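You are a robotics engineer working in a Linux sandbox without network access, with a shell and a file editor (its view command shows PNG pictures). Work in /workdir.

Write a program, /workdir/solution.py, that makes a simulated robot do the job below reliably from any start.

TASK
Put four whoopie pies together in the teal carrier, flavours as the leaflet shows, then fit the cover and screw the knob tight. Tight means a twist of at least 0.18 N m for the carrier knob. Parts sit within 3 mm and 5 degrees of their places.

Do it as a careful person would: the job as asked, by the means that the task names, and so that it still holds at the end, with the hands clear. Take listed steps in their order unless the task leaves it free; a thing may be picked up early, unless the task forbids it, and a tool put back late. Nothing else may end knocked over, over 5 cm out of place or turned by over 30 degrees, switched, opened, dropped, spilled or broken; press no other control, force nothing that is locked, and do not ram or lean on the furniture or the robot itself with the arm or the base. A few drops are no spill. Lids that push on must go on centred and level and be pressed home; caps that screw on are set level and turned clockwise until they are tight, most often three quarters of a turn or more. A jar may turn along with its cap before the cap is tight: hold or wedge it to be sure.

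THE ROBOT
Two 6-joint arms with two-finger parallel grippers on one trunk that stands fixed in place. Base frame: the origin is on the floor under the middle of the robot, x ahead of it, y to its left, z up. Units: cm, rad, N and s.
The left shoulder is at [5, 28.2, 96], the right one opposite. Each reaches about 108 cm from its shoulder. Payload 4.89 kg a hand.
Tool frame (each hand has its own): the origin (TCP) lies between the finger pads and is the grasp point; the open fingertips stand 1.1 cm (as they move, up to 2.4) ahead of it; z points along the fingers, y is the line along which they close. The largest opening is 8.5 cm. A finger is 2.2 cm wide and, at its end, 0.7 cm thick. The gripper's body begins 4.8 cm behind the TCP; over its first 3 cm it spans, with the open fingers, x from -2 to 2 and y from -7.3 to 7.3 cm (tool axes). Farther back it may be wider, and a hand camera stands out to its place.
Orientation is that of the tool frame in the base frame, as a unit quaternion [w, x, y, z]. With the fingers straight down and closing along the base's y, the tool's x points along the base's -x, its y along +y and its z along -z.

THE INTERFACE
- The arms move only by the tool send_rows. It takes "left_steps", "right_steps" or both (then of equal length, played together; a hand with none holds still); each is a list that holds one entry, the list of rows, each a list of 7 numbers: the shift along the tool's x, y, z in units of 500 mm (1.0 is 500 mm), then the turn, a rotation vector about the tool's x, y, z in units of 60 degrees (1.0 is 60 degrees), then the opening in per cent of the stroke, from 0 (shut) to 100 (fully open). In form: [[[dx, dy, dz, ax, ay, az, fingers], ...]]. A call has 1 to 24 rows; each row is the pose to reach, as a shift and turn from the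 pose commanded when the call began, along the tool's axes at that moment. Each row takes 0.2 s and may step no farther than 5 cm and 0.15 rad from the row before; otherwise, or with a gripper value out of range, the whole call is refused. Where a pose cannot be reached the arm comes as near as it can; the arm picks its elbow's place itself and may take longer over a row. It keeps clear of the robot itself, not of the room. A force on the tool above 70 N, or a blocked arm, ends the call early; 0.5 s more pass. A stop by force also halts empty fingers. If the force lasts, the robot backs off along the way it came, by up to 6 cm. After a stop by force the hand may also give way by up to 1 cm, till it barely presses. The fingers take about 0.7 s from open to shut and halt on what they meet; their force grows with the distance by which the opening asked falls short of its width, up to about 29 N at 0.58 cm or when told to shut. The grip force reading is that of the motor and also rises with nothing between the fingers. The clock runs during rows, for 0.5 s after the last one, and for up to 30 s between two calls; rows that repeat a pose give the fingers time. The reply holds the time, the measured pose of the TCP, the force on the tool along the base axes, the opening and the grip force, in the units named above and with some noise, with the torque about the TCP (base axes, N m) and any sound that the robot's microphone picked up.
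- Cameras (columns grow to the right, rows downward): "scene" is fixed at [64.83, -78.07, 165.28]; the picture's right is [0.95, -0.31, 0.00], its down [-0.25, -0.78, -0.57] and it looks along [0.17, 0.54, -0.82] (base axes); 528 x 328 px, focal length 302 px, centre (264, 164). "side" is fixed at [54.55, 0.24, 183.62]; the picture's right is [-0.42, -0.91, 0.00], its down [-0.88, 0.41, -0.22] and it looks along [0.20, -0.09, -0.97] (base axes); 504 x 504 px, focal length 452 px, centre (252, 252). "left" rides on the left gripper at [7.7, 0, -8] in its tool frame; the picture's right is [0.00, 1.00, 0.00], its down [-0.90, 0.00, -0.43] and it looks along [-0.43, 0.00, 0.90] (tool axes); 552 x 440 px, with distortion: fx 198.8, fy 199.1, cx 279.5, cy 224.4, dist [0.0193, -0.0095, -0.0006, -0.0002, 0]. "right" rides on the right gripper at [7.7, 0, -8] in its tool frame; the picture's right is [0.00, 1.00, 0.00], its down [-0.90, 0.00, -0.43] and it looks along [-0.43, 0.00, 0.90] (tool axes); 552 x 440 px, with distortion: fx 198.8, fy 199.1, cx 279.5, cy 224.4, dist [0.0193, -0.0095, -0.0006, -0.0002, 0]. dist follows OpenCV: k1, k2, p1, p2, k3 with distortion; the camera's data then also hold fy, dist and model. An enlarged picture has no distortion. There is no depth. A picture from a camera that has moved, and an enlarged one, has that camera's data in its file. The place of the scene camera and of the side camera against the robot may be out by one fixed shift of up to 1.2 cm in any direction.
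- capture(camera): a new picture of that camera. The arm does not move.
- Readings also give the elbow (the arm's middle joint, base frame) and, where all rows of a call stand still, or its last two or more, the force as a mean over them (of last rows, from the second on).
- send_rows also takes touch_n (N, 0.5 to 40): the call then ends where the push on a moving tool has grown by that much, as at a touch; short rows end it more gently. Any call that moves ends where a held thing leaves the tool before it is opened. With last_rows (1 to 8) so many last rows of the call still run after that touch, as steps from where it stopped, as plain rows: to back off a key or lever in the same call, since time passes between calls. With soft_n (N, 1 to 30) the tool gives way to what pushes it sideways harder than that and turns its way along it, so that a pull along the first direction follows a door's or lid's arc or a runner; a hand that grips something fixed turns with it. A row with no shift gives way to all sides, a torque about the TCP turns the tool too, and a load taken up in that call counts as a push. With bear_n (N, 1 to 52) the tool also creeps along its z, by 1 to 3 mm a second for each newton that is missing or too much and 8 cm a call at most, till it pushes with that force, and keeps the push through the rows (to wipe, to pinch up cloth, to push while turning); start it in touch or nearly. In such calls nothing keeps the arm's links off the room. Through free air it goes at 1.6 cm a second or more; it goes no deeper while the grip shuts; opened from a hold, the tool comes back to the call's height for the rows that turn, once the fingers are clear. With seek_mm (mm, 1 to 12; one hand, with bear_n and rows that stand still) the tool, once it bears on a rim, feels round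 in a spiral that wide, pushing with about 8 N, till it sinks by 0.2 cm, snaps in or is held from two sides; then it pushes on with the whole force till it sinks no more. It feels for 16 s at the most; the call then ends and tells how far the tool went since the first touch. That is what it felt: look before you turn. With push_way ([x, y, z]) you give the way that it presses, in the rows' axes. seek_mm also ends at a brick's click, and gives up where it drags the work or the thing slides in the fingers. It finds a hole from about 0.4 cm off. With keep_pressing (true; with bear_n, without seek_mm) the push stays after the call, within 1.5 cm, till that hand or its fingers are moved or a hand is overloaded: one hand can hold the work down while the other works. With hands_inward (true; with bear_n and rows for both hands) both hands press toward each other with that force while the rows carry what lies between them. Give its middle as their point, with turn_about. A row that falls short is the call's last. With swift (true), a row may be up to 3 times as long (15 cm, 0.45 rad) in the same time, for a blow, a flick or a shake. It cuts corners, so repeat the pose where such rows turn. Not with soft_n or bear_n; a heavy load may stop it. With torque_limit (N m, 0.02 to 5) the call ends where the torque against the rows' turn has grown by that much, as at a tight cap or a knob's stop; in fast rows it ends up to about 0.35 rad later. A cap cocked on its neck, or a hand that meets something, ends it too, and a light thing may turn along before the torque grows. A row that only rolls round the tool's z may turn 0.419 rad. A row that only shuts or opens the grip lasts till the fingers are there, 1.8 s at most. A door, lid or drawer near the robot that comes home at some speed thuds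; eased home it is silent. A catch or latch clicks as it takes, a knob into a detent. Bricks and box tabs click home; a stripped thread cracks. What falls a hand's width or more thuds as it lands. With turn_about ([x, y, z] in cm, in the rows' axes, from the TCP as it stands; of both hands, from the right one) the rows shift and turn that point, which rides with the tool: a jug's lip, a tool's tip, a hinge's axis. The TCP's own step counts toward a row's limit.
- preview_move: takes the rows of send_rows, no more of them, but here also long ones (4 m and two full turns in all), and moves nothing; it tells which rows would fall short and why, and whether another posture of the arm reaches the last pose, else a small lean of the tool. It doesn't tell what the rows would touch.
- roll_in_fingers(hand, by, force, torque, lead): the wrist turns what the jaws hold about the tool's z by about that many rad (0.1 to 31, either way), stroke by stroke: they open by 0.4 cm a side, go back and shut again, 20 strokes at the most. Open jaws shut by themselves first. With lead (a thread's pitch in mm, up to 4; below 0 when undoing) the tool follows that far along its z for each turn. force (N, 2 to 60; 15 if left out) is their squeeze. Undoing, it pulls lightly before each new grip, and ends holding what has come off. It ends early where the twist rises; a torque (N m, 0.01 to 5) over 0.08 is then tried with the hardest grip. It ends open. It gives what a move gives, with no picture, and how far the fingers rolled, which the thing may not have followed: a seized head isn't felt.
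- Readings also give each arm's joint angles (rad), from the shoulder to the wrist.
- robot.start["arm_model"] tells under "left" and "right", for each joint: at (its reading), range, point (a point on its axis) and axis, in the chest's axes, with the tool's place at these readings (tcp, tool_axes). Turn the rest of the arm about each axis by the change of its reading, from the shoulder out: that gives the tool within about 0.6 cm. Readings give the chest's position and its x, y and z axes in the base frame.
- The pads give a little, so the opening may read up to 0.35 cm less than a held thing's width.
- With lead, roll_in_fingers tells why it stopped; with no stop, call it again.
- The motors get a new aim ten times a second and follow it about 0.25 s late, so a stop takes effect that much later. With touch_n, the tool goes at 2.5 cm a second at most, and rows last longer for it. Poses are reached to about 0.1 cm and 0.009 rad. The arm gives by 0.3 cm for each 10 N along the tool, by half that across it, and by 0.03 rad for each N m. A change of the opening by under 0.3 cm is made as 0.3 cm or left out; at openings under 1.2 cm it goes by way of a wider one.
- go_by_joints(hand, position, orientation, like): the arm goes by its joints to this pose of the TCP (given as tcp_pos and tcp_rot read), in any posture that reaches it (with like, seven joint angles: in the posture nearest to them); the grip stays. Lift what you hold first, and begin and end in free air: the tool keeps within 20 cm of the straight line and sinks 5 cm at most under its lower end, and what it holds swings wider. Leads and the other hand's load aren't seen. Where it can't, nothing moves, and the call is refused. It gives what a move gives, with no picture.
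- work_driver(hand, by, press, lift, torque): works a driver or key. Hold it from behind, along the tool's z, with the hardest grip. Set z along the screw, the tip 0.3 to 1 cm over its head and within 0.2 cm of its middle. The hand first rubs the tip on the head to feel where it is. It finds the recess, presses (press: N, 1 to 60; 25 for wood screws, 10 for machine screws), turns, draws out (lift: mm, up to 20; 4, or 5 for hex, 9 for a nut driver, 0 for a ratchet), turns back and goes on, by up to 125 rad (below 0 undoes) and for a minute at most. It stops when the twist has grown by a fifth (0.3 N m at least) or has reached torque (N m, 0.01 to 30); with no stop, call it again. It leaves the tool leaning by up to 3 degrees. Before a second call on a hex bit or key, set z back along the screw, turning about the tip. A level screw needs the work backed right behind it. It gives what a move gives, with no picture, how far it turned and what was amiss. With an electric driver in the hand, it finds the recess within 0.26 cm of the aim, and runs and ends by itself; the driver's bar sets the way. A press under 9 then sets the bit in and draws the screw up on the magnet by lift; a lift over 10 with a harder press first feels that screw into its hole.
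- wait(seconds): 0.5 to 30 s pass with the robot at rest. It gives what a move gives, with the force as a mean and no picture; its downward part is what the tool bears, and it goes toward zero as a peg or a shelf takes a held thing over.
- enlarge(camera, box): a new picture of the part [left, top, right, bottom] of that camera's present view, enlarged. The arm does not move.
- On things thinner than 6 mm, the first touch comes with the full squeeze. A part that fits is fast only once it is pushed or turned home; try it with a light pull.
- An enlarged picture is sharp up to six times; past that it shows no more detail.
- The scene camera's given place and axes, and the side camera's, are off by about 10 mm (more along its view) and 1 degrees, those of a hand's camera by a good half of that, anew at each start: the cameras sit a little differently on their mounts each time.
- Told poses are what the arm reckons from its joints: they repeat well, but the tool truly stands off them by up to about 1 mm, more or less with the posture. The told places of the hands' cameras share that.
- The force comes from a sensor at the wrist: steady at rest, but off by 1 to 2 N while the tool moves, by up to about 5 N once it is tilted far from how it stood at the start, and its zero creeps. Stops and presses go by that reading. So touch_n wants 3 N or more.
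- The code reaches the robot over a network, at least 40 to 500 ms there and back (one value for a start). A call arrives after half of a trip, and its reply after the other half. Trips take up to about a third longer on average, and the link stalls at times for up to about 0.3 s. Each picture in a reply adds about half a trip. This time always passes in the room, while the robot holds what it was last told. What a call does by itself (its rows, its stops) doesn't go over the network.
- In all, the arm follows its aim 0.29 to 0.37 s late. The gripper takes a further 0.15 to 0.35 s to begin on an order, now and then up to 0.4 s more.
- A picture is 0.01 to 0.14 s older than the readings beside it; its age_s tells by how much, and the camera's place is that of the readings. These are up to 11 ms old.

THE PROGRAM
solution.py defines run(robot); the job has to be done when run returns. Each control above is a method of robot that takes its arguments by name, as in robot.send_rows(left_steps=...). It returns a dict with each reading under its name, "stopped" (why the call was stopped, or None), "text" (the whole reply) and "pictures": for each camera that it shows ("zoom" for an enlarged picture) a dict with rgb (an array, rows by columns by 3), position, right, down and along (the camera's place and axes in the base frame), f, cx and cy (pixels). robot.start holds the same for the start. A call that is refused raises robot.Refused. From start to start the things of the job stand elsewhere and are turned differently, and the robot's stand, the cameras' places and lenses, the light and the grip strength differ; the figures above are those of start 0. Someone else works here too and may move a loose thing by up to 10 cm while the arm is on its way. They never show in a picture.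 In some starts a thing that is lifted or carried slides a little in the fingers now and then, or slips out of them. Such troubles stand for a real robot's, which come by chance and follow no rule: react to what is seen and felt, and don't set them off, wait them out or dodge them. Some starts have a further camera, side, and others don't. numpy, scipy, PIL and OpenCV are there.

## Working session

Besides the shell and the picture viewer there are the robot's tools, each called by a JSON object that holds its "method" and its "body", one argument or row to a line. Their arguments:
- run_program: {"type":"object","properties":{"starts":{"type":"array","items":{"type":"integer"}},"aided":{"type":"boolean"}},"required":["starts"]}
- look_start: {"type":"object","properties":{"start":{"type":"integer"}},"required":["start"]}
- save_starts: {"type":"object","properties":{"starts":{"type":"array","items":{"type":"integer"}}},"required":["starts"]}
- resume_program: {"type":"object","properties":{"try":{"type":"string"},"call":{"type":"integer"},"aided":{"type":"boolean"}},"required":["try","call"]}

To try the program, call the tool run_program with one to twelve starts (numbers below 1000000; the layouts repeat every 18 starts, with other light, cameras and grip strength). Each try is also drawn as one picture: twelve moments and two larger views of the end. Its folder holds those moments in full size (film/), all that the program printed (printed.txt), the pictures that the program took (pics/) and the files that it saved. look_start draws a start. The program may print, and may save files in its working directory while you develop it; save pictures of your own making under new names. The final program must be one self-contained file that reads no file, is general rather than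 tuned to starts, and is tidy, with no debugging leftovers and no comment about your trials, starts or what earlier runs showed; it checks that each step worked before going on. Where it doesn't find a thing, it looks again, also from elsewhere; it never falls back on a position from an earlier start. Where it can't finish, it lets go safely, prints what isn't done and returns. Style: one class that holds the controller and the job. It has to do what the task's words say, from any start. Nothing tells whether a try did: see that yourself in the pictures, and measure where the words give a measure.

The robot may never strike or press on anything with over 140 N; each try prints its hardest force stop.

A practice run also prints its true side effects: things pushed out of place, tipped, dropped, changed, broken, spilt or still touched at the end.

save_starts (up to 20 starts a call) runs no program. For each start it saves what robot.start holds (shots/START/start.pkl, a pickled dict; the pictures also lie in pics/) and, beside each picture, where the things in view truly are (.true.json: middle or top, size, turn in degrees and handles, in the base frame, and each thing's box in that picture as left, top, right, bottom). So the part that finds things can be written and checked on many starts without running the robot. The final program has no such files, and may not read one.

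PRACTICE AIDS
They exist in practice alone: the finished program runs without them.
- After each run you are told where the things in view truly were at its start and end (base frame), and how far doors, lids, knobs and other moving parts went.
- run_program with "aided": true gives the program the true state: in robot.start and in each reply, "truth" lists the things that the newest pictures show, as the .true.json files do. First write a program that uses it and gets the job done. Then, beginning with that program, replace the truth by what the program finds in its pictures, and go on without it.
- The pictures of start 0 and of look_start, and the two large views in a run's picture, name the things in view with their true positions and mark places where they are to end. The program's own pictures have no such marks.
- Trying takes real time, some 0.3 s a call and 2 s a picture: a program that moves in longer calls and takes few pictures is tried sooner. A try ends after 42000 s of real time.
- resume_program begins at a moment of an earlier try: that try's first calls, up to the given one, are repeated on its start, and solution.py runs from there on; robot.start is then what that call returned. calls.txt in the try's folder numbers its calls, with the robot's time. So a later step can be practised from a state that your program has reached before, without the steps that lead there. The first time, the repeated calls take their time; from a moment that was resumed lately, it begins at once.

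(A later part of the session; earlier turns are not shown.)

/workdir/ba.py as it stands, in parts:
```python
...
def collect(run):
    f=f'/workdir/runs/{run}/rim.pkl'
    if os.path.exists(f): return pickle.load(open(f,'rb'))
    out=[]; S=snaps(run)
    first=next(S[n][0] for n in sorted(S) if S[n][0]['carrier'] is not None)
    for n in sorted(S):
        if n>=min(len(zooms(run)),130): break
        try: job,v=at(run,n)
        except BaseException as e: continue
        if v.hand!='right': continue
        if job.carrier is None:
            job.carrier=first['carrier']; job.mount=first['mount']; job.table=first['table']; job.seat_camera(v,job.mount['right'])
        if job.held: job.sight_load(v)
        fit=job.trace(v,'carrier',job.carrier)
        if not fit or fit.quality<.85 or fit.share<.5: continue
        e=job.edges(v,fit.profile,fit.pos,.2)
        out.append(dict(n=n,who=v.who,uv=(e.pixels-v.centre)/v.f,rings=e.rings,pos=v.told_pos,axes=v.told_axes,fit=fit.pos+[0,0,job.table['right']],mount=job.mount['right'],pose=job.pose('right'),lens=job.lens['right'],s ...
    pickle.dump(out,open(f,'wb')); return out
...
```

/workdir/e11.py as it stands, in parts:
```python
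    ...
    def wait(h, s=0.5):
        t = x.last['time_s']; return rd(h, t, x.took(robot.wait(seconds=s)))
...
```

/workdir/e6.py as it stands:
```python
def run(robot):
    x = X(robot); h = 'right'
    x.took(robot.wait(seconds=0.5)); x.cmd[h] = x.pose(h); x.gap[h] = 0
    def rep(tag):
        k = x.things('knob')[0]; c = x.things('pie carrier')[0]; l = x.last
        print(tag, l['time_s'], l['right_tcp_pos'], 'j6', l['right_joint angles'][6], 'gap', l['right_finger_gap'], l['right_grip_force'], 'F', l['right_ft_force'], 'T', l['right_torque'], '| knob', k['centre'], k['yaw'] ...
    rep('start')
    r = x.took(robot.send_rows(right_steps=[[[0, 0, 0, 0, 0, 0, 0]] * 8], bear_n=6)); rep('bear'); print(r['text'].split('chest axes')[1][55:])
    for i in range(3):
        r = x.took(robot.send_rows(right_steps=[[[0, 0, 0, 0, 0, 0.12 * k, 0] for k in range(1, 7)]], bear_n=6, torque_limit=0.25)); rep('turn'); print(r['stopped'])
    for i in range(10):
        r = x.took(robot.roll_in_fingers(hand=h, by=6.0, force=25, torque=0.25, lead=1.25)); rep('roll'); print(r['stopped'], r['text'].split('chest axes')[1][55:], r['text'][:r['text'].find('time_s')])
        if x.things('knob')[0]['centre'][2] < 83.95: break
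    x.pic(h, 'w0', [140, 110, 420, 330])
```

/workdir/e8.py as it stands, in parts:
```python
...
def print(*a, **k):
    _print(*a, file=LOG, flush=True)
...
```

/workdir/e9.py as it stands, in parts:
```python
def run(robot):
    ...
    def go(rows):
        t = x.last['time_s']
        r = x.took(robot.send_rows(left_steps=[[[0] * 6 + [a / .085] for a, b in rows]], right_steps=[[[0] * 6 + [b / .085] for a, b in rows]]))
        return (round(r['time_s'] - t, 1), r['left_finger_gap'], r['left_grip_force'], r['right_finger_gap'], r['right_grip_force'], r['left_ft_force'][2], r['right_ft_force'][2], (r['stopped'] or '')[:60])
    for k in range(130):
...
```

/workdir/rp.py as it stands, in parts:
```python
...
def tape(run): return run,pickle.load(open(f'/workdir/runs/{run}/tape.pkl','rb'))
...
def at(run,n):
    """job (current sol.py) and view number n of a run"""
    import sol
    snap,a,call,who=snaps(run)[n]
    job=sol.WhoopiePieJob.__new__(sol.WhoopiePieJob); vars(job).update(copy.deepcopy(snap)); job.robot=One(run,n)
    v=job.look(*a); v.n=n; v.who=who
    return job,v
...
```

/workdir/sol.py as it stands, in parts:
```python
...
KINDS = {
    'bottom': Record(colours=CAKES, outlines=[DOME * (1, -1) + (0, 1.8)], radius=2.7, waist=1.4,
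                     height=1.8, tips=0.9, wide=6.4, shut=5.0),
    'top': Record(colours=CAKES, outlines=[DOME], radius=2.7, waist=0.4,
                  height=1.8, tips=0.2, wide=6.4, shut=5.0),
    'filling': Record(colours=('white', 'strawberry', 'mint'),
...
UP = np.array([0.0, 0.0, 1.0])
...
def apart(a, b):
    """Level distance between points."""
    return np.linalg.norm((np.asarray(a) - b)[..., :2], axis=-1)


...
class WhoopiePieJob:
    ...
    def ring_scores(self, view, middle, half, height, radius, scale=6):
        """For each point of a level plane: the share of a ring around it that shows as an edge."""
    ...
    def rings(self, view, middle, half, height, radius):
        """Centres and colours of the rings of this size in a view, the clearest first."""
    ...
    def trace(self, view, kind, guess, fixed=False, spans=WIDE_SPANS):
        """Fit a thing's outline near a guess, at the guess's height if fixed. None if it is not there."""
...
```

```bash
cd /workdir && cat > q.py <<'EOF'
from rp import *
T=tape('020_start24')[1]
for i in range(472,479):
    r=T[i][2]; print(i,r['right_joint angles'],r['right_elbow'],r['right_tcp_rot'],r['right_grip_force'],repr(r['text'].split('chest axes')[1][55:]))
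keys=set()
for s in (20,21,22,23,24,26,27,28,32,33,36,37):
    T=tape('020_start%d'%s)[1]
    for i,(n,k,r) in enumerate(T):
        keys|=set(r)
        t=r.get('text','')
        if 'sound' in t or 'thud' in t or 'hear' in t or 'click' in t: print(s,i,r.get('time_s'),[l for l in t.split('\n') if any(w in l for w in('sound','thud','hear','click'))])
print(keys)
EOF
python3 q.py; sed -n 470,482p runs/020_start24/calls.txt
```

```text
472 [0.133, 1.087, 0.0, 0.529, 1.611, 1.571, 0.304] [43.22, -36.42, 115.82] [-0.002, 0.086, 0.996, -0.001] 30.4 '1.0]]'
473 [0.133, 1.119, 0.0, 0.627, 1.742, 1.571, 0.304] [43.79, -36.29, 114.52] [-0.002, 0.086, 0.996, -0.001] 30.6 '1.0]]'
474 [0.133, 1.119, 0.0, 0.627, 1.744, 1.571, 0.304] [43.8, -36.29, 114.59] [-0.001, 0.086, 0.996, -0.001] 30.6 "topped in row 3 (right hand): the force on the tool changed by as much as was asked; the commanded pose now lies on the row's line, as far along as the tool got"
475 [0.133, 1.122, 0.0, 0.604, 1.719, 1.573, 0.305] [43.89, -36.2, 114.39] [-0.004, 0.086, 0.996, -0.001] 0.0 ''
476 [0.133, 1.122, 0.0, 0.604, 1.719, 1.573, 0.305] [43.89, -36.2, 114.39] [-0.003, 0.086, 0.996, -0.002] 0.2 ''
477 [0.133, 1.1, 0.0, 0.552, 1.644, 1.573, 0.305] [43.5, -36.3, 115.3] [-0.004, 0.086, 0.996, -0.002] 0.0 ''
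478 [0.133, 1.103, 0.0, 0.529, 1.627, 1.573, 0.305] [43.51, -36.31, 115.09] [-0.004, 0.086, 0.996, -0.002] 0.1 ''
{'2.27 times; it has an f, cx and cy of its own', '2.41 times; it has an f, cx and cy of its own', 'stopped in row 13 (right hand)', 'left_ft_force', '3.83 times; it has an f, cx and cy of its own', 'left_tcp_rot', '1.97 times; it has an f, cx and cy of its own', '1.56 times; it has an f, cx and cy of its own', 'stopped in row 10 (right hand)', '1.46 times; it has an f, cx and cy of its own', '2.62 times; it has an f, cx and cy of its own', 'left_finger_gap', '2.31 times; it has an f, cx and cy of its own', '1.34 times; it has an f, cx and cy of its own', 'stopped in row 5 (right hand)', '2.47 times; it has an f, cx and cy of its own', '2.66 times; it has an f, cx and cy of its own', '1.92 times; it has an f, cx and cy of its own', '2.84 times; it has an f, cx and cy of its own', '2.22 times; it has an f, cx and cy of its own', '2.07 times; it has an f, cx and cy of its own', '3.87 times; it has an f, cx and cy of its own', '2.51 times; it has an f, cx and cy of its own', '2.32 times; it has an f, cx and cy of its own', '1.98 times; it has an f, cx and cy of its own', '1.45 times; it has an f, cx and cy of its own', '1.69 times; it has an f, cx and cy of its own', '1.96 times; it has an f, cx and cy of its own', '2.59 times; it has an f, cx and cy of its own', '1.30 times; it has an f, cx and cy of its own', '2.38 times; it has an f, cx and cy of its own', '1.93 times; it has an f, cx and cy of its own', 'right_elbow', '1.80 times; it has an f, cx and cy of its own', '1.36 times; it has an f, cx and cy of its own', '3.80 times; it has an f, cx and cy of its own', '2.49 times; it has an f, cx and cy of its own', '1.43 times; it has an f, cx and cy of its own',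 'fingers rolled', '1.24 times; it has an f, cx and cy of its own', '2.14 times; it has an f, cx and cy of its own', '2.45 times; it has an f, cx and cy of its own', '1.94 times; it has an f, cx and cy of its own', '2.28 times; it has an f, cx and cy of its own', '3.56 times; it has an f, cx and cy of its own', '3.76 times; it has an f, cx and cy of its own', '2.08 times; it has an f, cx and cy of its own', '2.00 times; it has an f, cx and cy of its own', 'right_joint angles', '4.10 times; it has an f, cx and cy of its own', '1.83 times; it has an f, cx and cy of its own', '4.04 times; it has an f, cx and cy of its own', '2.35 times; it has an f, cx and cy of its own', '2.39 times; it has an f, cx and cy of its own', '1.77 times; it has an f, cx and cy of its own', 'stopped in row 3 (left hand)', '1.78 times; it has an f, cx and cy of its own', 'left_elbow', '4.00 times; it has an f, cx and cy of its own', '1.48 times; it has an f, cx and cy of its own', '1.44 times; it has an f, cx and cy of its own', '3.64 times; it has an f, cx and cy of its own', '1.27 times; it has an f, cx and cy of its own', '1.21 times; it has an f, cx and cy of its own', '2.23 times; it has an f, cx and cy of its own', '2.04 times; it has an f, cx and cy of its own', '3.97 times; it has an f, cx and cy of its own', '2.34 times; it has an f, cx and cy of its own', '1.70 times; it has an f, cx and cy of its own', '2.12 times; it has an f, cx and cy of its own', 'left_joint angles', 'text', '2.06 times; it has an f, cx and cy of its own', '3.86 times; it has an f, cx and cy of its own', '2.20 times; it has an f, cx and cy of its own', 'left_tcp_pos', '1.42 times; it has an f, cx and cy of its own', '3.55 times; it has an f, cx and cy of its own', '1.72 times; it has an f, cx and cy of its own', '2.11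 times; it has an f, cx and cy of its own', '3.67 times; it has an f, cx and cy of its own', '1.79 times; it has an f, cx and cy of its own', '2.33 times; it has an f, cx and cy of its own', 'chest axes', '1.55 times; it has an f, cx and cy of its own', '1.32 times; it has an f, cx and cy of its own', '2.03 times; it has an f, cx and cy of its own', 'stopped in row 11 (right hand)', '4.23 times; it has an f, cx and cy of its own', '2.42 times; it has an f, cx and cy of its own', 'stopped in row 4 (right hand)', 'time_s', '4.28 times; it has an f, cx and cy of its own', 'truth', '1.47 times; it has an f, cx and cy of its own', '2.69 times; it has an f, cx and cy of its own', 'right_tcp_pos', '2.46 times; it has an f, cx and cy of its own', '1.59 times; it has an f, cx and cy of its own', '1.75 times; it has an f, cx and cy of its own', '2.50 times; it has an f, cx and cy of its own', 'right_torque', '3.73 times; it has an f, cx and cy of its own', 'left_mean force', '3.79 times; it has an f, cx and cy of its own', '1.87 times; it has an f, cx and cy of its own', '2.02 times; it has an f, cx and cy of its own', '1.86 times; it has an f, cx and cy of its own', '2.79 times; it has an f, cx and cy of its own', '3.81 times; it has an f, cx and cy of its own', '2.01 times; it has an f, cx and cy of its own', '3.53 times; it has an f, cx and cy of its own', '3.84 times; it has an f, cx and cy of its own', '4.11 times; it has an f, cx and cy of its own', '2.40 times; it has an f, cx and cy of its own', '2.60 times; it has an f, cx and cy of its own', "left joints allow a turn about the tool's z of", 'stopped in row 8 (right hand)', 'stopped in row 2 (left hand)', '2.54 times; it has an f, cx and cy of its own', '3.90 times; it has an f, cx and cy of its own', '3.77 times; it has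 an f, cx and cy of its own', '3.61 times; it has an f, cx and cy of its own', '2.64 times; it has an f, cx and cy of its own', '2.13 times; it has an f, cx and cy of its own', '1.71 times; it has an f, cx and cy of its own', '2.37 times; it has an f, cx and cy of its own', '2.29 times; it has an f, cx and cy of its own', '4.29 times; it has an f, cx and cy of its own', '2.53 times; it has an f, cx and cy of its own', '3.71 times; it has an f, cx and cy of its own', '1.37 times; it has an f, cx and cy of its own', 'stopped in row 6 (right hand)', '1.76 times; it has an f, cx and cy of its own', 'right_grip_force', '2.10 times; it has an f, cx and cy of its own', '2.25 times; it has an f, cx and cy of its own', '2.36 times; it has an f, cx and cy of its own', '1.82 times; it has an f, cx and cy of its own', '4.12 times; it has an f, cx and cy of its own', '1.88 times; it has an f, cx and cy of its own', '1.81 times; it has an f, cx and cy of its own', '2.30 times; it has an f, cx and cy of its own', '3.93 times; it has an f, cx and cy of its own', '3.74 times; it has an f, cx and cy of its own', '2.74 times; it has an f, cx and cy of its own', '4.08 times; it has an f, cx and cy of its own', '2.57 times; it has an f, cx and cy of its own', 'right_finger_gap', '1.49 times; it has an f, cx and cy of its own', 'right_ft_force', '4.01 times; it has an f, cx and cy of its own', '1.74 times; it has an f, cx and cy of its own', 'stopped in row 24 (right hand)', '1.95 times; it has an f, cx and cy of its own', '1.39 times; it has an f, cx and cy of its own', 'arm_model', '1.57 times; it has an f, cx and cy of its own', 'pictures', '1.99 times; it has an f, cx and cy of its own', '1.89 times; it has an f, cx and cy of its own', '2.63 times; it has an f, cx and cy of its own', "right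 joints allow a turn about the tool's z of", '3.98 times; it has an f, cx and cy of its own', '1.58 times; it has an f, cx and cy of its own', '3.70 times; it has an f, cx and cy of its own', '3.58 times; it has an f, cx and cy of its own', '2.56 times; it has an f, cx and cy of its own', '1.91 times; it has an f, cx and cy of its own', '1.65 times; it has an f, cx and cy of its own', '1.66 times; it has an f, cx and cy of its own', '2.17 times; it has an f, cx and cy of its own', '1.31 times; it has an f, cx and cy of its own', 'stopped', 'left_grip_force', '3.94 times; it has an f, cx and cy of its own', 'stopped in row 2 (right hand)', 'stopped in row 3 (right hand)', '1.38 times; it has an f, cx and cy of its own', 'stopped in row 8 (left hand)', '2.05 times; it has an f, cx and cy of its own', '1.67 times; it has an f, cx and cy of its own', '1.26 times; it has an f, cx and cy of its own', '1.85 times; it has an f, cx and cy of its own', '1.54 times; it has an f, cx and cy of its own', 'stopped in row 5 (left hand)', '2.43 times; it has an f, cx and cy of its own', 'stopped in row 4 (left hand)', 'right_tcp_rot', 'stopped in row 1 (right hand)', 'chest position', 'right_mean force', '2.24 times; it has an f, cx and cy of its own', '1.68 times; it has an f, cx and cy of its own', '1.90 times; it has an f, cx and cy of its own', '1.40 times; it has an f, cx and cy of its own', 'strokes', 'left_torque', '2.65 times; it has an f, cx and cy of its own', '1.41 times; it has an f, cx and cy of its own', '1.33 times; it has an f, cx and cy of its own', '1.73 times; it has an f, cx and cy of its own', '1.84 times; it has an f, cx and cy of its own', '4.20 times; it has an f, cx and cy of its own', 'stopped in row 12 (right hand)'}
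470 790.0 s send_rows
471 790.0 s enlarge
472 791.4 s send_rows
473 797.0 s send_rows
474 798.1 s send_rows
475 800.5 s send_rows
476 801.5 s wait
477 803.3 s send_rows
478 804.6 s send_rows
479 806.1 s send_rows
480 807.5 s send_rows
481 807.5 s enlarge
482 810.4 s send_rows
```

```bash
cd /workdir && cat > solution.py <<'EOF'
def run(robot):
    def tr(r):
        T = r.get('truth') or []
        T = robot.capture(camera='scene').get('truth') or []
        print(r.get('time_s'), r.get('right_tcp_pos'), r.get('right_finger_gap'), r.get('right_ft_force'), r.get('stopped'))
        print('   ', [(t['name'][:9], t['centre'], t['tilt']) for t in T if 'carrier' in t['name'] or 'filling' in t['name'] and 'tray' not in t['name']])
    print(robot.start['time_s'], robot.start['right_tcp_pos'])
    r = robot.send_rows(right_steps=[[[0, 0, 0, 0, 0, 0, 100 * 5.4 / 8.5]] * 3]); tr(r)
    tr(robot.wait(seconds=0.5))
EOF
```

```text
(no output)
```

{"method": "resume_program", "body": {
  "try": "020_start24",
  "call": 474,
  "aided": true
}}

```text
start 24: the program ran to its end; ended at 802 s after 4 calls; force stops 0; side effects: none; picture: runs/021_start24/film.png
truly, at the start (base frame, cm): pie carrier middle [90.1, -17.4, 78.8], turned -100.0 degrees; chocolate cake cap middle [83.6, 9.2, 75.3], turned -166.0 degrees; marshmallow filling middle [91.6, -37.3, 75.0], turned -89.0 degrees; chocolate cake cap middle [81.5, 17.5, 75.3], turned -76.0 degrees; red velvet cake cap middle [75.2, 7.1, 75.3], turned -126.0 degrees; marshmallow filling middle [74.9, -45.7, 75.0], turned -89.0 degrees; red velvet cake cap middle [89.9, 19.6, 75.3], turned -6.0 degrees; chocolate cake cap middle [79.5, 25.9, 75.3], turned -86.0 degrees; mint filling middle [74.8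, -37.7, 75.0], turned -89.0 degrees; chocolate cake cap middle [71.1, 23.9, 75.3], turned 64.0 degrees; vanilla cake cap middle [73.2, 15.5, 75.3], turned -46.0 degrees; strawberry filling middle [83.1, -37.5, 75.0], turned -89.0 degrees; vanilla cake cap middle [91.9, 11.2, 75.3], turned 134.0 degrees; carrier cover middle [88.8, -53.7, 78.3], turned -89.0 degrees; carrier knob middle [87.8, 27.9, 75.9], turned -76.0 degrees; filling tray middle [85.3, -49.0, 74.5], turned -89.0 degrees
truly, at the end (base frame, cm): pie carrier middle [90.1, -17.3, 78.8], turned -100.0 degrees; chocolate cake cap middle [93.2, -22.1, 76.5], turned -95.0 degrees; marshmallow filling middle [85.9, -12.7, 78.0], turned -139.0 degrees; chocolate cake cap middle [86.2, -12.6, 79.6], turned -115.0 degrees; red velvet cake cap middle [84.5, -21.4, 76.5], turned -128.0 degrees; marshmallow filling middle [85.1, -21.5, 78.0], turned -94.0 degrees; red velvet cake cap middle [85.7, -21.4, 79.5], turned -2.0 degrees; chocolate cake cap middle [85.9, -12.7, 76.5], turned -95.0 degrees; mint filling middle [91.3, -22.7, 77.7], turned -97.0 degrees; chocolate cake cap middle [91.1, -22.8, 79.3], turned 15.0 degrees; vanilla cake cap middle [94.0, -14.2, 76.5], turned -40.0 degrees; strawberry filling middle [93.9, -14.3, 78.1], turned -56.0 degrees; vanilla cake cap middle [94.0, -14.4, 79.6], turned 134.0 degrees; carrier cover middle [90.2, -17.3, 78.5], turned -100.0 degrees; carrier knob middle [87.8, 27.9, 75.9], turned -76.0 degrees; leaflet middle [115.9, -17.4, 87.3], turned -91.0 degrees
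798.1 [90.25, -17.3, 83.49]
800.5 [90.33, -17.24, 84.06] 5.43 [-0.2, -0.3, -0.3] None
    [('pie carri', [90.1, -17.3, 78.8], 0), ('marshmall', [85.9, -12.7, 78.0], 9), ('marshmall', [85.1, -21.5, 78.0], 10), ('mint fill', [91.3, -22.7, 77.7], 9), ('strawberr', [93.9, -14.3, 78.1], 9), ('carrier c', [90.2, -17.3, 78.5], 0), ('carrier k', [87.8, 27.9, 75.9], 0)]
801.6 [90.33, -17.24, 84.07] 5.43 [-0.2, -0.5, -0.4] None
    [('pie carri', [90.1, -17.3, 78.8], 0), ('marshmall', [85.9, -12.7, 78.0], 9), ('marshmall', [85.1, -21.5, 78.0], 10), ('mint fill', [91.3, -22.7, 77.7], 9), ('strawberr', [93.9, -14.3, 78.1], 9), ('carrier c', [90.2, -17.3, 78.5], 0), ('carrier k', [87.8, 27.9, 75.9], 0)]
```

```bash
cd /workdir && cat > solution.py <<'EOF'
def run(robot):
    def tr(r):
        T = robot.capture(camera='scene').get('truth') or []
        print(r.get('time_s'), r.get('right_tcp_pos'), r.get('right_finger_gap'), r.get('right_ft_force'), r.get('stopped'))
        print('   ', [(t['name'][:9], t['centre'], t['tilt']) for t in T if 'carrier' in t['name'] and 'knob' not in t['name'] or 'marsh' in t['name']])
    tr(robot.start)
    tr(robot.wait(seconds=0.5))
    r = robot.send_rows(right_steps=[[[0, 0, 0, 0, 0, 0, 100 * 3.0 / 8.5]] * 1]); tr(r)
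    r = robot.send_rows(right_steps=[[[0, 0, 0, 0, 0, 0, 100 * 3.0 / 8.5]] * 3]); tr(r)
    r = robot.send_rows(right_steps=[[[0, 0, 0, 0, 0, 0, 100 * 5.4 / 8.5]] * 3]); tr(r)
    tr(robot.wait(seconds=0.5))
EOF
```

```text
(no output)
```

{"method": "resume_program", "body": {
  "try": "020_start24",
  "call": 474,
  "aided": true
}}

```text
start 24: the program ran to its end; ended at 805 s after 11 calls; force stops 0; side effects: none; picture: runs/022_start24/film.png
truly, at the start (base frame, cm): pie carrier middle [90.1, -17.4, 78.8], turned -100.0 degrees; chocolate cake cap middle [83.6, 9.2, 75.3], turned -166.0 degrees; marshmallow filling middle [91.6, -37.3, 75.0], turned -89.0 degrees; chocolate cake cap middle [81.5, 17.5, 75.3], turned -76.0 degrees; red velvet cake cap middle [75.2, 7.1, 75.3], turned -126.0 degrees; marshmallow filling middle [74.9, -45.7, 75.0], turned -89.0 degrees; red velvet cake cap middle [89.9, 19.6, 75.3], turned -6.0 degrees; chocolate cake cap middle [79.5, 25.9, 75.3], turned -86.0 degrees; mint filling middle [74.8, -37.7, 75.0], turned -89.0 degrees; chocolate cake cap middle [71.1, 23.9, 75.3], turned 64.0 degrees; vanilla cake cap middle [73.2, 15.5, 75.3], turned -46.0 degrees; strawberry filling middle [83.1, -37.5, 75.0], turned -89.0 degrees; vanilla cake cap middle [91.9, 11.2, 75.3], turned 134.0 degrees; carrier cover middle [88.8, -53.7, 78.3], turned -89.0 degrees; carrier knob middle [87.8, 27.9, 75.9], turned -76.0 degrees; filling tray middle [85.3, -49.0, 74.5], turned -89.0 degrees
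truly, at the end (base frame, cm): pie carrier middle [90.1, -17.3, 78.8], turned -100.0 degrees; chocolate cake cap middle [93.2, -22.1, 76.5], turned -95.0 degrees; marshmallow filling middle [85.9, -12.7, 78.0], turned -139.0 degrees; chocolate cake cap middle [86.2, -12.6, 79.6], turned -115.0 degrees; red velvet cake cap middle [84.5, -21.4, 76.5], turned -128.0 degrees; marshmallow filling middle [85.1, -21.5, 78.0], turned -93.0 degrees; red velvet cake cap middle [85.7, -21.4, 79.5], turned -2.0 degrees; chocolate cake cap middle [85.9, -12.7, 76.5], turned -96.0 degrees; mint filling middle [91.3, -22.7, 77.7], turned -97.0 degrees; chocolate cake cap middle [91.1, -22.8, 79.3], turned 15.0 degrees; vanilla cake cap middle [94.0, -14.2, 76.5], turned -40.0 degrees; strawberry filling middle [93.9, -14.3, 78.1], turned -56.0 degrees; vanilla cake cap middle [94.0, -14.4, 79.6], turned 134.0 degrees; carrier cover middle [90.1, -17.4, 78.5], turned -100.0 degrees; carrier knob middle [87.8, 27.9, 75.9], turned -76.0 degrees; leaflet middle [115.9, -17.4, 87.3], turned -91.0 degrees
798.1 [90.25, -17.3, 83.49] 3.81 [-0.5, -0.4, 1.1] stopped in row 3 (right hand): the force on the tool changed by as much as was asked; the commanded pose now lies on the row's line, as far along as the tool got
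    [('pie carri', [90.2, -17.3, 79.3], 3), ('marshmall', [86.1, -12.6, 79.0], 3), ('marshmall', [85.0, -21.2, 79.1], 3), ('carrier c', [90.1, -17.4, 79.2], 3)]
799.3 [90.24, -17.31, 83.51] 3.81 [-0.2, -1.3, 0.1] None
    [('pie carri', [90.1, -17.3, 78.8], 0), ('marshmall', [85.9, -12.7, 78.0], 9), ('marshmall', [85.1, -21.5, 78.0], 10), ('carrier c', [90.1, -17.4, 78.5], 0)]
800.3 [90.23, -17.3, 83.51] 3.81 [-0.1, -0.9, -0.8] None
    [('pie carri', [90.1, -17.3, 78.8], 0), ('marshmall', [85.9, -12.7, 78.0], 9), ('marshmall', [85.1, -21.5, 78.0], 10), ('carrier c', [90.1, -17.4, 78.5], 0)]
801.7 [90.24, -17.31, 83.51] 3.81 [-0.3, -0.7, 0.2] None
    [('pie carri', [90.1, -17.3, 78.8], 0), ('marshmall', [85.9, -12.7, 78.0], 9), ('marshmall', [85.1, -21.5, 78.0], 10), ('carrier c', [90.1, -17.4, 78.5], 0)]
803.5 [90.23, -17.3, 83.51] 5.43 [-0.3, -0.8, -0.1] None
    [('pie carri', [90.1, -17.3, 78.8], 0), ('marshmall', [85.9, -12.7, 78.0], 9), ('marshmall', [85.1, -21.5, 78.0], 10), ('carrier c', [90.1, -17.4, 78.5], 0)]
804.6 [90.23, -17.3, 83.51] 5.43 [-0.2, -0.9, 0.0] None
    [('pie carri', [90.1, -17.3, 78.8], 0), ('marshmall', [85.9, -12.7, 78.0], 9), ('marshmall', [85.1, -21.5, 78.0], 10), ('carrier c', [90.1, -17.4, 78.5], 0)]
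```

```bash
cd /workdir && cat > solution.py <<'EOF'
import numpy as np
def run(robot):
    g = 100 * 3.0 / 8.5
    last = [None]
    def tr(tag, r):
        T = robot.capture(camera='scene').get('truth') or []
        now = [(t['centre'], t['tilt']) for t in T if 'pie carrier' in t['name'] or 'marsh' in t['name']]
        cov = [(t['centre'], t['tilt']) for t in T if 'cover' in t['name']]
        ch = last[0] is None or np.abs(np.array([n[0] for n in now]) - [n[0] for n in last[0]]).max() > 0.15
        print(tag, r.get('time_s'), r.get('right_tcp_pos')[2], r.get('right_ft_force')[2], cov, now if ch else '')
        last[0] = now
    tr('w', robot.wait(seconds=1.0))
    for k in range(24):
        robot.send_rows(right_steps=[[[0, 0, -0.01 * i / 2, 0, 0, 0, g] for i in (1, 2, 2)]])
        r = robot.send_rows(right_steps=[[[0, 0, 0.002 * i, 0, 0, 0, g] for i in range(1, 12)]], touch_n=6.0)
        if k % 2: robot.send_rows(right_steps=[[[0, 0, 0.002, 0, 0, 0, g]] * 3])
        tr('p%d' % k, robot.wait(seconds=6.0))
EOF
```

```text
(no output)
```

{"method": "resume_program", "body": {
  "try": "020_start24",
  "call": 474,
  "aided": true
}}

```text
start 24: the program crashed; ended at 822 s after 11 calls; force stops 0; side effects: pie lid is still touched; picture: runs/023_start24/film.png
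truly, at the start (base frame, cm): pie carrier middle [90.1, -17.4, 78.8], turned -100.0 degrees; chocolate cake cap middle [83.6, 9.2, 75.3], turned -166.0 degrees; marshmallow filling middle [91.6, -37.3, 75.0], turned -89.0 degrees; chocolate cake cap middle [81.5, 17.5, 75.3], turned -76.0 degrees; red velvet cake cap middle [75.2, 7.1, 75.3], turned -126.0 degrees; marshmallow filling middle [74.9, -45.7, 75.0], turned -89.0 degrees; red velvet cake cap middle [89.9, 19.6, 75.3], turned -6.0 degrees; chocolate cake cap middle [79.5, 25.9, 75.3], turned -86.0 degrees; mint filling middle [74.8, -37.7, 75.0], turned -89.0 degrees; chocolate cake cap middle [71.1, 23.9, 75.3], turned 64.0 degrees; vanilla cake cap middle [73.2, 15.5, 75.3], turned -46.0 degrees; strawberry filling middle [83.1, -37.5, 75.0], turned -89.0 degrees; vanilla cake cap middle [91.9, 11.2, 75.3], turned 134.0 degrees; carrier cover middle [88.8, -53.7, 78.3], turned -89.0 degrees; carrier knob middle [87.8, 27.9, 75.9], turned -76.0 degrees; filling tray middle [85.3, -49.0, 74.5], turned -89.0 degrees
truly, at the end (base frame, cm): pie carrier middle [90.1, -17.4, 78.8], turned -101.0 degrees; chocolate cake cap middle [93.6, -22.5, 76.5], turned -102.0 degrees; marshmallow filling middle [86.2, -12.7, 78.0], turned -136.0 degrees; chocolate cake cap middle [86.7, -12.8, 79.5], turned -115.0 degrees; red velvet cake cap middle [85.3, -20.2, 76.4], turned -120.0 degrees; marshmallow filling middle [85.5, -20.6, 77.9], turned -85.0 degrees; red velvet cake cap middle [85.3, -21.4, 79.4], turned 2.0 degrees; chocolate cake cap middle [85.8, -12.6, 76.5], turned -92.0 degrees; mint filling middle [90.3, -23.5, 77.2], turned -102.0 degrees; chocolate cake cap middle [88.9, -24.3, 77.9], turned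 -1.0 degrees; vanilla cake cap middle [94.7, -14.0, 76.3], turned -39.0 degrees; strawberry filling middle [94.5, -13.8, 77.8], turned -55.0 degrees; vanilla cake cap middle [94.4, -13.9, 79.4], turned 134.0 degrees; carrier cover middle [90.1, -17.4, 78.5], turned -100.0 degrees; carrier knob middle [87.8, 27.9, 75.9], turned -76.0 degrees; leaflet middle [115.9, -17.4, 87.3], turned -91.0 degrees
w 799.7 83.51 0.3 [([90.1, -17.4, 78.5], 0)] [([90.1, -17.3, 78.8], 0), ([85.9, -12.7, 78.0], 9), ([85.1, -21.5, 78.0], 10)]
p0 810.1 83.53 -0.2 [([90.2, -17.4, 78.5], 0)] 
Traceback (most recent call last):
  File "solution.py", line 17, in run
    tr('p%d' % k, robot.wait(seconds=6.0))
    ~~^^^^^^^^^^^^^^^^^^^^^^^^^^^^^^^^^^^^
  File "solution.py", line 9, in tr
    ch = last[0] is None or np.abs(np.array([n[0] for n in now]) - [n[0] for n in last[0]]).max() > 0.15
                                   ~~~~~~~~~~~~~~~~~~~~~~~~~~~~~~^~~~~~~~~~~~~~~~~~~~~~~~~
ValueError: operands could not be broadcast together with shapes (2,3) (3,3)
```

```bash
cd /workdir && cat > solution.py <<'EOF'
import numpy as np
def run(robot):
    g = 100 * 3.0 / 8.5
    last = [None]
    def tr(tag, r):
        T = robot.capture(camera='scene').get('truth') or []
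        now = [t['centre'] + [t['yaw']] for t in T if 'straw' in t['name']] + [t['centre'] + [t['yaw']] for t in T if 'pie carrier' in t['name']]
        cov = [(t['centre'], t['tilt']) for t in T if 'cover' in t['name']]
        print(tag, r.get('time_s'), r.get('right_tcp_pos'), r.get('right_mean force') or r.get('right_ft_force'), cov, now if now != last[0] else '')
        last[0] = now
    tr('w', robot.wait(seconds=1.0))
    for k in range(18):
        robot.send_rows(right_steps=[[[0, 0, -0.01 * i / 2, 0, 0, 0, g] for i in (1, 2, 2)]])
        r = robot.send_rows(right_steps=[[[0, 0, 0.002 * i, 0, 0, 0, g] for i in range(1, 12)]], touch_n=(3.0, 6.0, 6.0)[k % 3])
        if k % 3 == 2: robot.send_rows(right_steps=[[[0, 0, 0.004, 0, 0, 0, g]] * 3])
        tr('p%d' % (k % 3), robot.wait(seconds=6.0))
EOF
```

```text
(no output)
```

{"method": "resume_program", "body": {
  "try": "020_start24",
  "call": 474,
  "aided": true
}}

```text
start 24: the program ran to its end; ended at 992 s after 80 calls; force stops 0; side effects: pie lid is still touched; picture: runs/024_start24/film.png
truly, at the start (base frame, cm): pie carrier middle [90.1, -17.4, 78.8], turned -100.0 degrees; chocolate cake cap middle [83.6, 9.2, 75.3], turned -166.0 degrees; marshmallow filling middle [91.6, -37.3, 75.0], turned -89.0 degrees; chocolate cake cap middle [81.5, 17.5, 75.3], turned -76.0 degrees; red velvet cake cap middle [75.2, 7.1, 75.3], turned -126.0 degrees; marshmallow filling middle [74.9, -45.7, 75.0], turned -89.0 degrees; red velvet cake cap middle [89.9, 19.6, 75.3], turned -6.0 degrees; chocolate cake cap middle [79.5, 25.9, 75.3], turned -86.0 degrees; mint filling middle [74.8, -37.7, 75.0], turned -89.0 degrees; chocolate cake cap middle [71.1, 23.9, 75.3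], turned 64.0 degrees; vanilla cake cap middle [73.2, 15.5, 75.3], turned -46.0 degrees; strawberry filling middle [83.1, -37.5, 75.0], turned -89.0 degrees; vanilla cake cap middle [91.9, 11.2, 75.3], turned 134.0 degrees; carrier cover middle [88.8, -53.7, 78.3], turned -89.0 degrees; carrier knob middle [87.8, 27.9, 75.9], turned -76.0 degrees; filling tray middle [85.3, -49.0, 74.5], turned -89.0 degrees
truly, at the end (base frame, cm): pie carrier middle [90.0, -17.3, 78.8], turned -103.0 degrees; chocolate cake cap middle [94.5, -22.6, 76.6], turned -91.0 degrees; marshmallow filling middle [85.9, -13.0, 78.1], turned -126.0 degrees; chocolate cake cap middle [90.1, -10.4, 77.0], turned -153.0 degrees; red velvet cake cap middle [84.9, -20.2, 76.3], turned -96.0 degrees; marshmallow filling middle [84.1, -19.3, 77.8], turned -51.0 degrees; red velvet cake cap middle [83.9, -19.1, 79.4], turned 43.0 degrees; chocolate cake cap middle [86.3, -13.8, 76.7], turned -62.0 degrees; mint filling middle [89.5, -24.2, 76.5], turned -100.0 degrees; chocolate cake cap middle [87.2, -23.7, 78.1], turned -8.0 degrees; vanilla cake cap middle [95.0, -14.5, 76.4], turned -40.0 degrees; strawberry filling middle [94.8, -16.5, 77.8], turned -54.0 degrees; vanilla cake cap middle [95.1, -17.2, 79.2], turned 136.0 degrees; carrier cover middle [90.1, -17.3, 78.5], turned -100.0 degrees; carrier knob middle [87.8, 27.9, 75.9], turned -76.0 degrees; leaflet middle [115.9, -17.4, 87.3], turned -91.0 degrees
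w 799.7 [90.24, -17.31, 83.51] [-0.69, -1.01, 0.42] [([90.1, -17.4, 78.5], 0)] [[93.9, -14.3, 78.1, -56.0], [90.1, -17.3, 78.8, -100.0]]
p0 809.7 [90.28, -17.28, 83.53] [-0.58, -0.58, -1.02] [([90.2, -17.4, 78.5], 0)] [[94.0, -14.3, 78.1, -56.0], [90.1, -17.3, 78.8, -100.0]]
p1 820.2 [90.27, -17.29, 83.51] [-0.09, -0.15, -0.07] [([90.1, -17.4, 78.5], 0)] [[94.0, -14.3, 78.0, -56.0], [90.1, -17.3, 78.8, -100.0]]
p2 832.0 [90.23, -17.27, 83.37] [-0.68, -0.33, 1.5] [([90.1, -17.4, 78.5], 0)] [[94.0, -14.4, 77.8, -62.0], [90.0, -17.3, 78.8, -101.0]]
p0 841.8 [90.22, -17.28, 83.42] [-0.4, -0.16, -1.8] [([90.1, -17.4, 78.5], 0)] 
p1 852.2 [90.26, -17.26, 83.38] [-0.56, -0.36, -0.11] [([90.1, -17.4, 78.5], 0)] [[94.0, -14.4, 77.8, -62.0], [90.1, -17.3, 78.8, -101.0]]
p2 864.2 [90.2, -17.21, 83.6] [-1.58, 2.21, 1.15] [([90.0, -17.3, 78.6], 0)] [[94.8, -16.3, 77.8, -55.0], [90.0, -17.3, 78.8, -103.0]]
p0 874.0 [90.23, -17.22, 83.63] [-0.25, 0.13, -0.98] [([90.0, -17.3, 78.6], 1)] 
p1 884.5 [90.23, -17.21, 83.62] [-0.36, -0.19, -1.88] [([90.0, -17.3, 78.6], 0)] 
p2 896.5 [90.24, -17.24, 83.52] [-0.4, 0.3, 3.39] [([90.0, -17.3, 78.5], 0)] [[94.8, -16.4, 77.8, -55.0], [90.0, -17.3, 78.8, -103.0]]
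p0 906.3 [90.23, -17.21, 83.54] [0.0, 0.36, -0.8] [([90.0, -17.3, 78.5], 0)] [[94.8, -16.4, 77.8, -54.0], [90.0, -17.3, 78.8, -103.0]]
p1 916.9 [90.22, -17.27, 83.52] [-0.53, 0.13, 0.1] [([90.0, -17.3, 78.5], 0)] 
p2 928.5 [90.21, -17.24, 83.52] [-0.19, -0.37, 2.71] [([90.0, -17.3, 78.5], 0)] 
p0 938.3 [90.24, -17.25, 83.53] [-0.61, -0.26, -0.09] [([90.0, -17.3, 78.5], 0)] 
p1 948.7 [90.24, -17.24, 83.51] [-0.46, -0.24, -0.04] [([90.0, -17.3, 78.5], 0)] 
p2 960.4 [90.23, -17.25, 83.51] [-0.24, -0.42, 2.72] [([90.0, -17.3, 78.5], 0)] [[94.8, -16.5, 77.8, -54.0], [90.0, -17.3, 78.8, -103.0]]
p0 970.2 [90.25, -17.24, 83.5] [-0.18, -0.4, -0.29] [([90.0, -17.3, 78.5], 0)] 
p1 980.6 [90.23, -17.24, 83.5] [-0.14, -0.56, 0.0] [([90.0, -17.3, 78.5], 0)] 
p2 992.4 [90.24, -17.25, 83.51] [0.0, -0.65, 2.58] [([90.1, -17.3, 78.5], 0)]
```

```bash
cd /workdir
grep -h "TRUTH red" runs/020_start33/log.txt; for d in runs/01[678]_* runs/020_*; do echo "$d drops: $(grep -c 'sight_load -> .* = False' $d/log.txt) moved: $(grep -c 'sight_part -> .* = None' $d/log.txt) refind: $(grep -c '^ *refind_carrier t' $d/log.txt) redo: $(grep -c 'inspect -> = False' $d/log.txt) $(grep -B1 'sight_load -> .* = False' $d/log.txt | head -0)"; done; cat > q.py <<'EOF'
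from rp import *
import sol
from sol import *
for n in range(74,101):
    j,v=at('020_start33',n); j.built=False
    if v.who!='overview': continue
    v.half=38
    out=[]
    for c,col in j.rings(v,v.middle,38,1.5,2.55):
        if apart(c,[81.2,10.5,0])<2.5:
            for k in('top','bottom'):
                f=j.trace(v,k,c-KINDS[k].waist*UP)
                out.append((k,col,f and (f.colour,f.pos.round(1).tolist(),round(float(f.quality),2))))
    print(n,v.hand,v.pos.round(0),out)
EOF
python3 q.py
```

```text
TRUTH red velvet cak well 3 [3.67, 19.58] foot 74.10 tilt 19
TRUTH red velvet cak well 0 [0.02, 0.07] foot 75.40 tilt 180
runs/016_start2 drops:  moved:  refind:  redo:  
runs/016_start4 drops:  moved:  refind:  redo:  
runs/016_start6 drops:  moved:  refind:  redo:  
runs/016_start7 drops:  moved:  refind:  redo:  
runs/016_start8 drops:  moved:  refind:  redo:  
runs/017_start2 drops:  moved:  refind:  redo:  
runs/017_start4 drops:  moved:  refind:  redo:  
runs/017_start6 drops:  moved:  refind:  redo:  
runs/017_start7 drops:  moved:  refind:  redo:  
runs/017_start8 drops:  moved:  refind:  redo:  
runs/018_start15 drops: 0 moved: 1 refind: 0 redo: 0 
runs/018_start2 drops: 0 moved: 1 refind: 6 redo: 0 
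runs/018_start6 drops: 0 moved: 1 refind: 12 redo: 0 
runs/018_start7 drops: 0 moved: 1 refind: 0 redo: 0 
runs/020_start20 drops: 0 moved: 0 refind: 0 redo: 0 
runs/020_start21 drops: 0 moved: 0 refind: 0 redo: 0 
runs/020_start22 drops: 0 moved: 1 refind: 0 redo: 0 
runs/020_start23 drops: 1 moved: 0 refind: 0 redo: 0 
runs/020_start24 drops: 0 moved: 1 refind: 0 redo: 0 
runs/020_start26 drops: 1 moved: 0 refind: 0 redo: 0 
runs/020_start27 drops: 0 moved: 1 refind: 0 redo: 0 
runs/020_start28 drops: 0 moved: 1 refind: 0 redo: 1 
runs/020_start32 drops: 0 moved: 0 refind: 0 redo: 0 
runs/020_start33 drops: 1 moved: 1 refind: 0 redo: 0 
runs/020_start36 drops: 0 moved: 0 refind: 0 redo: 0 
runs/020_start37 drops: 0 moved: 1 refind: 0 redo: 0 
74 right [69. -8. 37.] [('top', 'red velvet', ('red velvet', [80.6, 9.9, 2.8], 0.59)), ('bottom', 'red velvet', ('red velvet', [80.5, 9.5, 2.4], 0.54))]
75 right [ 69. -25.  37.] [('top', 'red velvet', ('red velvet', [81.5, 11.9, -0.6], 1.0)), ('bottom', 'red velvet', None)]
76 right [ 69. -44.  37.] []
77 left [69. 44. 37.] [('top', 'red velvet', None), ('bottom', 'red velvet', None)]
78 left [69. 26. 37.] [('top', 'red velvet', None), ('bottom', 'red velvet', None)]
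79 left [69.  8. 37.] [('top', 'red velvet', ('red velvet', [81.3, 10.5, 1.2], 0.68)), ('bottom', 'red velvet', ('red velvet', [81.3, 10.5, 0.2], 0.67))]
81 right [69. -7. 37.] [('top', 'red velvet', ('red velvet', [80.7, 10.2, 2.4], 0.68)), ('bottom', 'red velvet', ('red velvet', [80.8, 10.1, 1.4], 0.52))]
82 right [ 69. -26.  37.] [('top', 'red velvet', ('red velvet', [81.5, 12.0, -0.7], 1.0)), ('bottom', 'red velvet', None)]
83 right [ 69. -44.  37.] []
84 left [69. 44. 37.] [('top', 'red velvet', None), ('bottom', 'red velvet', None)]
85 left [69. 26. 37.] [('top', 'red velvet', None), ('bottom', 'red velvet', None)]
86 left [69.  8. 37.] [('top', 'red velvet', ('red velvet', [81.3, 10.5, 1.2], 0.67)), ('bottom', 'red velvet', ('red velvet', [81.3, 10.6, -0.0], 0.7))]
88 right [62.  4. 32.] [('top', 'red velvet', None), ('bottom', 'red velvet', ('red velvet', [79.8, 10.0, 2.8], 0.55))]
89 right [ 62. -14.  32.] [('top', 'red velvet', ('red velvet', [82.6, 12.3, -1.6], 0.72)), ('bottom', 'red velvet', ('red velvet', [82.2, 11.9, -1.8], 0.92))]
90 right [ 62. -32.  32.] []
91 left [62. 38. 32.] []
92 left [62. 20. 32.] [('top', 'red velvet', None), ('bottom', 'red velvet', None)]
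93 left [62.  2. 32.] [('top', 'red velvet', None), ('bottom', 'red velvet', None)]
95 right [ 79. -17.  33.] [('top', 'red velvet', None), ('bottom', 'red velvet', ('red velvet', [81.1, 9.9, 1.0], 0.54))]
96 right [ 79. -35.  33.] []
97 right [ 79. -53.  33.] []
98 left [80. 47. 33.] []
99 left [80. 29. 33.] [('top', 'red velvet', None), ('bottom', 'red velvet', None)]
100 left [80. 11. 33.] [('top', 'red velvet', ('red velvet', [81.2, 10.5, 0.8], 0.81)), ('bottom', 'red velvet', ('red velvet', [81.2, 10.5, -0.3], 0.79))]grep: runs/016_start2/log.txt: No such file or directory
grep: runs/016_start2/log.txt: No such file or directory
grep: runs/016_start2/log.txt: No such file or directory
grep: runs/016_start2/log.txt: No such file or directory
grep: runs/016_start2/log.txt: No such file or directory
grep: runs/016_start4/log.txt: No such file or directory
grep: runs/016_start4/log.txt: No such file or directory
grep: runs/016_start4/log.txt: No such file or directory
grep: runs/016_start4/log.txt: No such file or directory
grep: runs/016_start4/log.txt: No such file or directory
grep: runs/016_start6/log.txt: No such file or directory
grep: runs/016_start6/log.txt: No such file or directory
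grep: runs/016_start6/log.txt: No such file or directory
grep: runs/016_start6/log.txt: No such file or directory
grep: runs/016_start6/log.txt: No such file or directory
grep: runs/016_start7/log.txt: No such file or directory
grep: runs/016_start7/log.txt: No such file or directory
grep: runs/016_start7/log.txt: No such file or directory
grep: runs/016_start7/log.txt: No such file or directory
grep: runs/016_start7/log.txt: No such file or directory
grep: runs/016_start8/log.txt: No such file or directory
grep: runs/016_start8/log.txt: No such file or directory
grep: runs/016_start8/log.txt: No such file or directory
grep: runs/016_start8/log.txt: No such file or directory
grep: runs/016_start8/log.txt: No such file or directory
grep: runs/017_start2/log.txt: No such file or directory
grep: runs/017_start2/log.txt: No such file or directory
grep: runs/017_start2/log.txt: No such file or directory
grep: runs/017_start2/log.txt: No such file or directory
grep: runs/017_start2/log.txt: No such file or directory
grep: runs/017_start4/log.txt: No such file or directory
grep: runs/017_start4/log.txt: No such file or directory
grep: runs/017_start4/log.txt: No such file or directory
grep: runs/017_start4/log.txt: No such file or directory
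grep: runs/017_start4/log.txt: No such file or directory
grep: runs/017_start6/log.txt: No such file or directory
grep: runs/017_start6/log.txt: No such file or directory
grep: runs/017_start6/log.txt: No such file or directory
grep: runs/017_start6/log.txt: No such file or directory
grep: runs/017_start6/log.txt: No such file or directory
grep: runs/017_start7/log.txt: No such file or directory
grep: runs/017_start7/log.txt: No such file or directory
grep: runs/017_start7/log.txt: No such file or directory
grep: runs/017_start7/log.txt: No such file or directory
grep: runs/017_start7/log.txt: No such file or directory
grep: runs/017_start8/log.txt: No such file or directory
grep: runs/017_start8/log.txt: No such file or directory
grep: runs/017_start8/log.txt: No such file or directory
grep: runs/017_start8/log.txt: No such file or directory
grep: runs/017_start8/log.txt: No such file or directory
```

```bash
cd /workdir && cat > q.py <<'EOF'
from rp import *
import sol, time
from sol import *
V={}
for n in range(74,101):
    j,v=at('020_start33',n); j.built=False
    if v.who=='overview': v.half=38; V[n]=v
def vote(views,pos,R=2.6):
    best=(0,)
    for h in np.arange(0.6,7,0.3):
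        maps=[j.ring_scores(v,pos,3.0,h,R) for v in views]
        sc=np.mean([m[1] for m in maps],0); g=maps[0][0]
        sc=sc*(apart(g,pos)<3)
        if sc.max()>best[0]: best=(round(float(sc.max()),2),g.reshape(-1,3)[sc.argmax()].round(1))
    return best
for ns in ((74,75,76),(77,78,79),(79,),(78,),(88,89,90),(91,92,93),(95,96,97),(98,99,100),(100,),(79,100),(79,95,100)):
    t=time.time(); print(ns,vote([V[n] for n in ns],np.array([82,10,0.])),round(time.time()-t,1))
for n,v in V.items():
    known=[p.pos for p in j.loose]
    print(n,[(col[:4],c[:2].round(0).tolist()) for c,col in j.rings(v,v.middle,38,2.0,2.55) if col!='teal' and min(apart(c,k) for k in known)>3 and apart(c,j.carrier)>13])
EOF
python3 q.py
```

```text
(74, 75, 76) (0.46, array([81.4, 10.7,  0.6])) 0.2
(77, 78, 79) (0.81, array([81.1, 10.6,  1.8])) 0.2
(79,) (0.93, array([81.1, 10.6,  2.1])) 0.1
(78,) (0.93, array([81.6, 10.1,  0.6])) 0.1
(88, 89, 90) (0.54, array([81.4, 10.7,  0.9])) 0.2
(91, 92, 93) (0.58, array([81.2, 10.6,  1.8])) 0.2
(95, 96, 97) (0.27, array([80.9,  7.2,  5.7])) 0.2
(98, 99, 100) (0.59, array([81.1, 10.6,  1.8])) 0.2
(100,) (0.92, array([81.1, 10.6,  1.8])) 0.1
(79, 100) (0.93, array([81.2, 10.6,  1.5])) 0.2
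(79, 95, 100) (0.86, array([81.2, 10.6,  1.5])) 0.2
74 [('red ', [81.0, 11.0])]
75 [('red ', [81.0, 9.0]), ('whit', [102.0, 5.0])]
76 []
77 [('red ', [81.0, 11.0]), ('whit', [103.0, 9.0])]
78 [('red ', [81.0, 11.0]), ('whit', [67.0, 53.0])]
79 [('red ', [81.0, 11.0]), ('whit', [86.0, -27.0]), ('whit', [102.0, 5.0])]
81 [('red ', [81.0, 11.0])]
82 [('red ', [81.0, 9.0])]
83 []
84 [('red ', [81.0, 11.0])]
85 [('red ', [81.0, 11.0]), ('whit', [67.0, 53.0])]
86 [('red ', [81.0, 11.0]), ('whit', [86.0, -27.0]), ('mint', [102.0, 12.0])]
88 [('red ', [81.0, 11.0])]
89 [('red ', [81.0, 10.0]), ('whit', [48.0, -11.0]), ('whit', [105.0, 5.0]), ('whit', [107.0, 6.0])]
90 [('whit', [106.0, -16.0]), ('mint', [107.0, -15.0])]
91 [('whit', [42.0, 26.0])]
92 [('red ', [81.0, 11.0]), ('whit', [46.0, 14.0])]
93 [('red ', [81.0, 11.0]), ('whit', [48.0, 0.0])]
95 [('red ', [81.0, 10.0]), ('whit', [107.0, -9.0]), ('mint', [108.0, -4.0]), ('whit', [107.0, 1.0]), ('whit', [102.0, -2.0])]
96 []
97 [('whit', [95.0, -75.0])]
98 []
99 [('red ', [81.0, 11.0])]
100 [('red ', [81.0, 11.0]), ('whit', [103.0, 14.0]), ('whit', [104.0, 3.0]), ('whit', [106.0, -10.0])]
```

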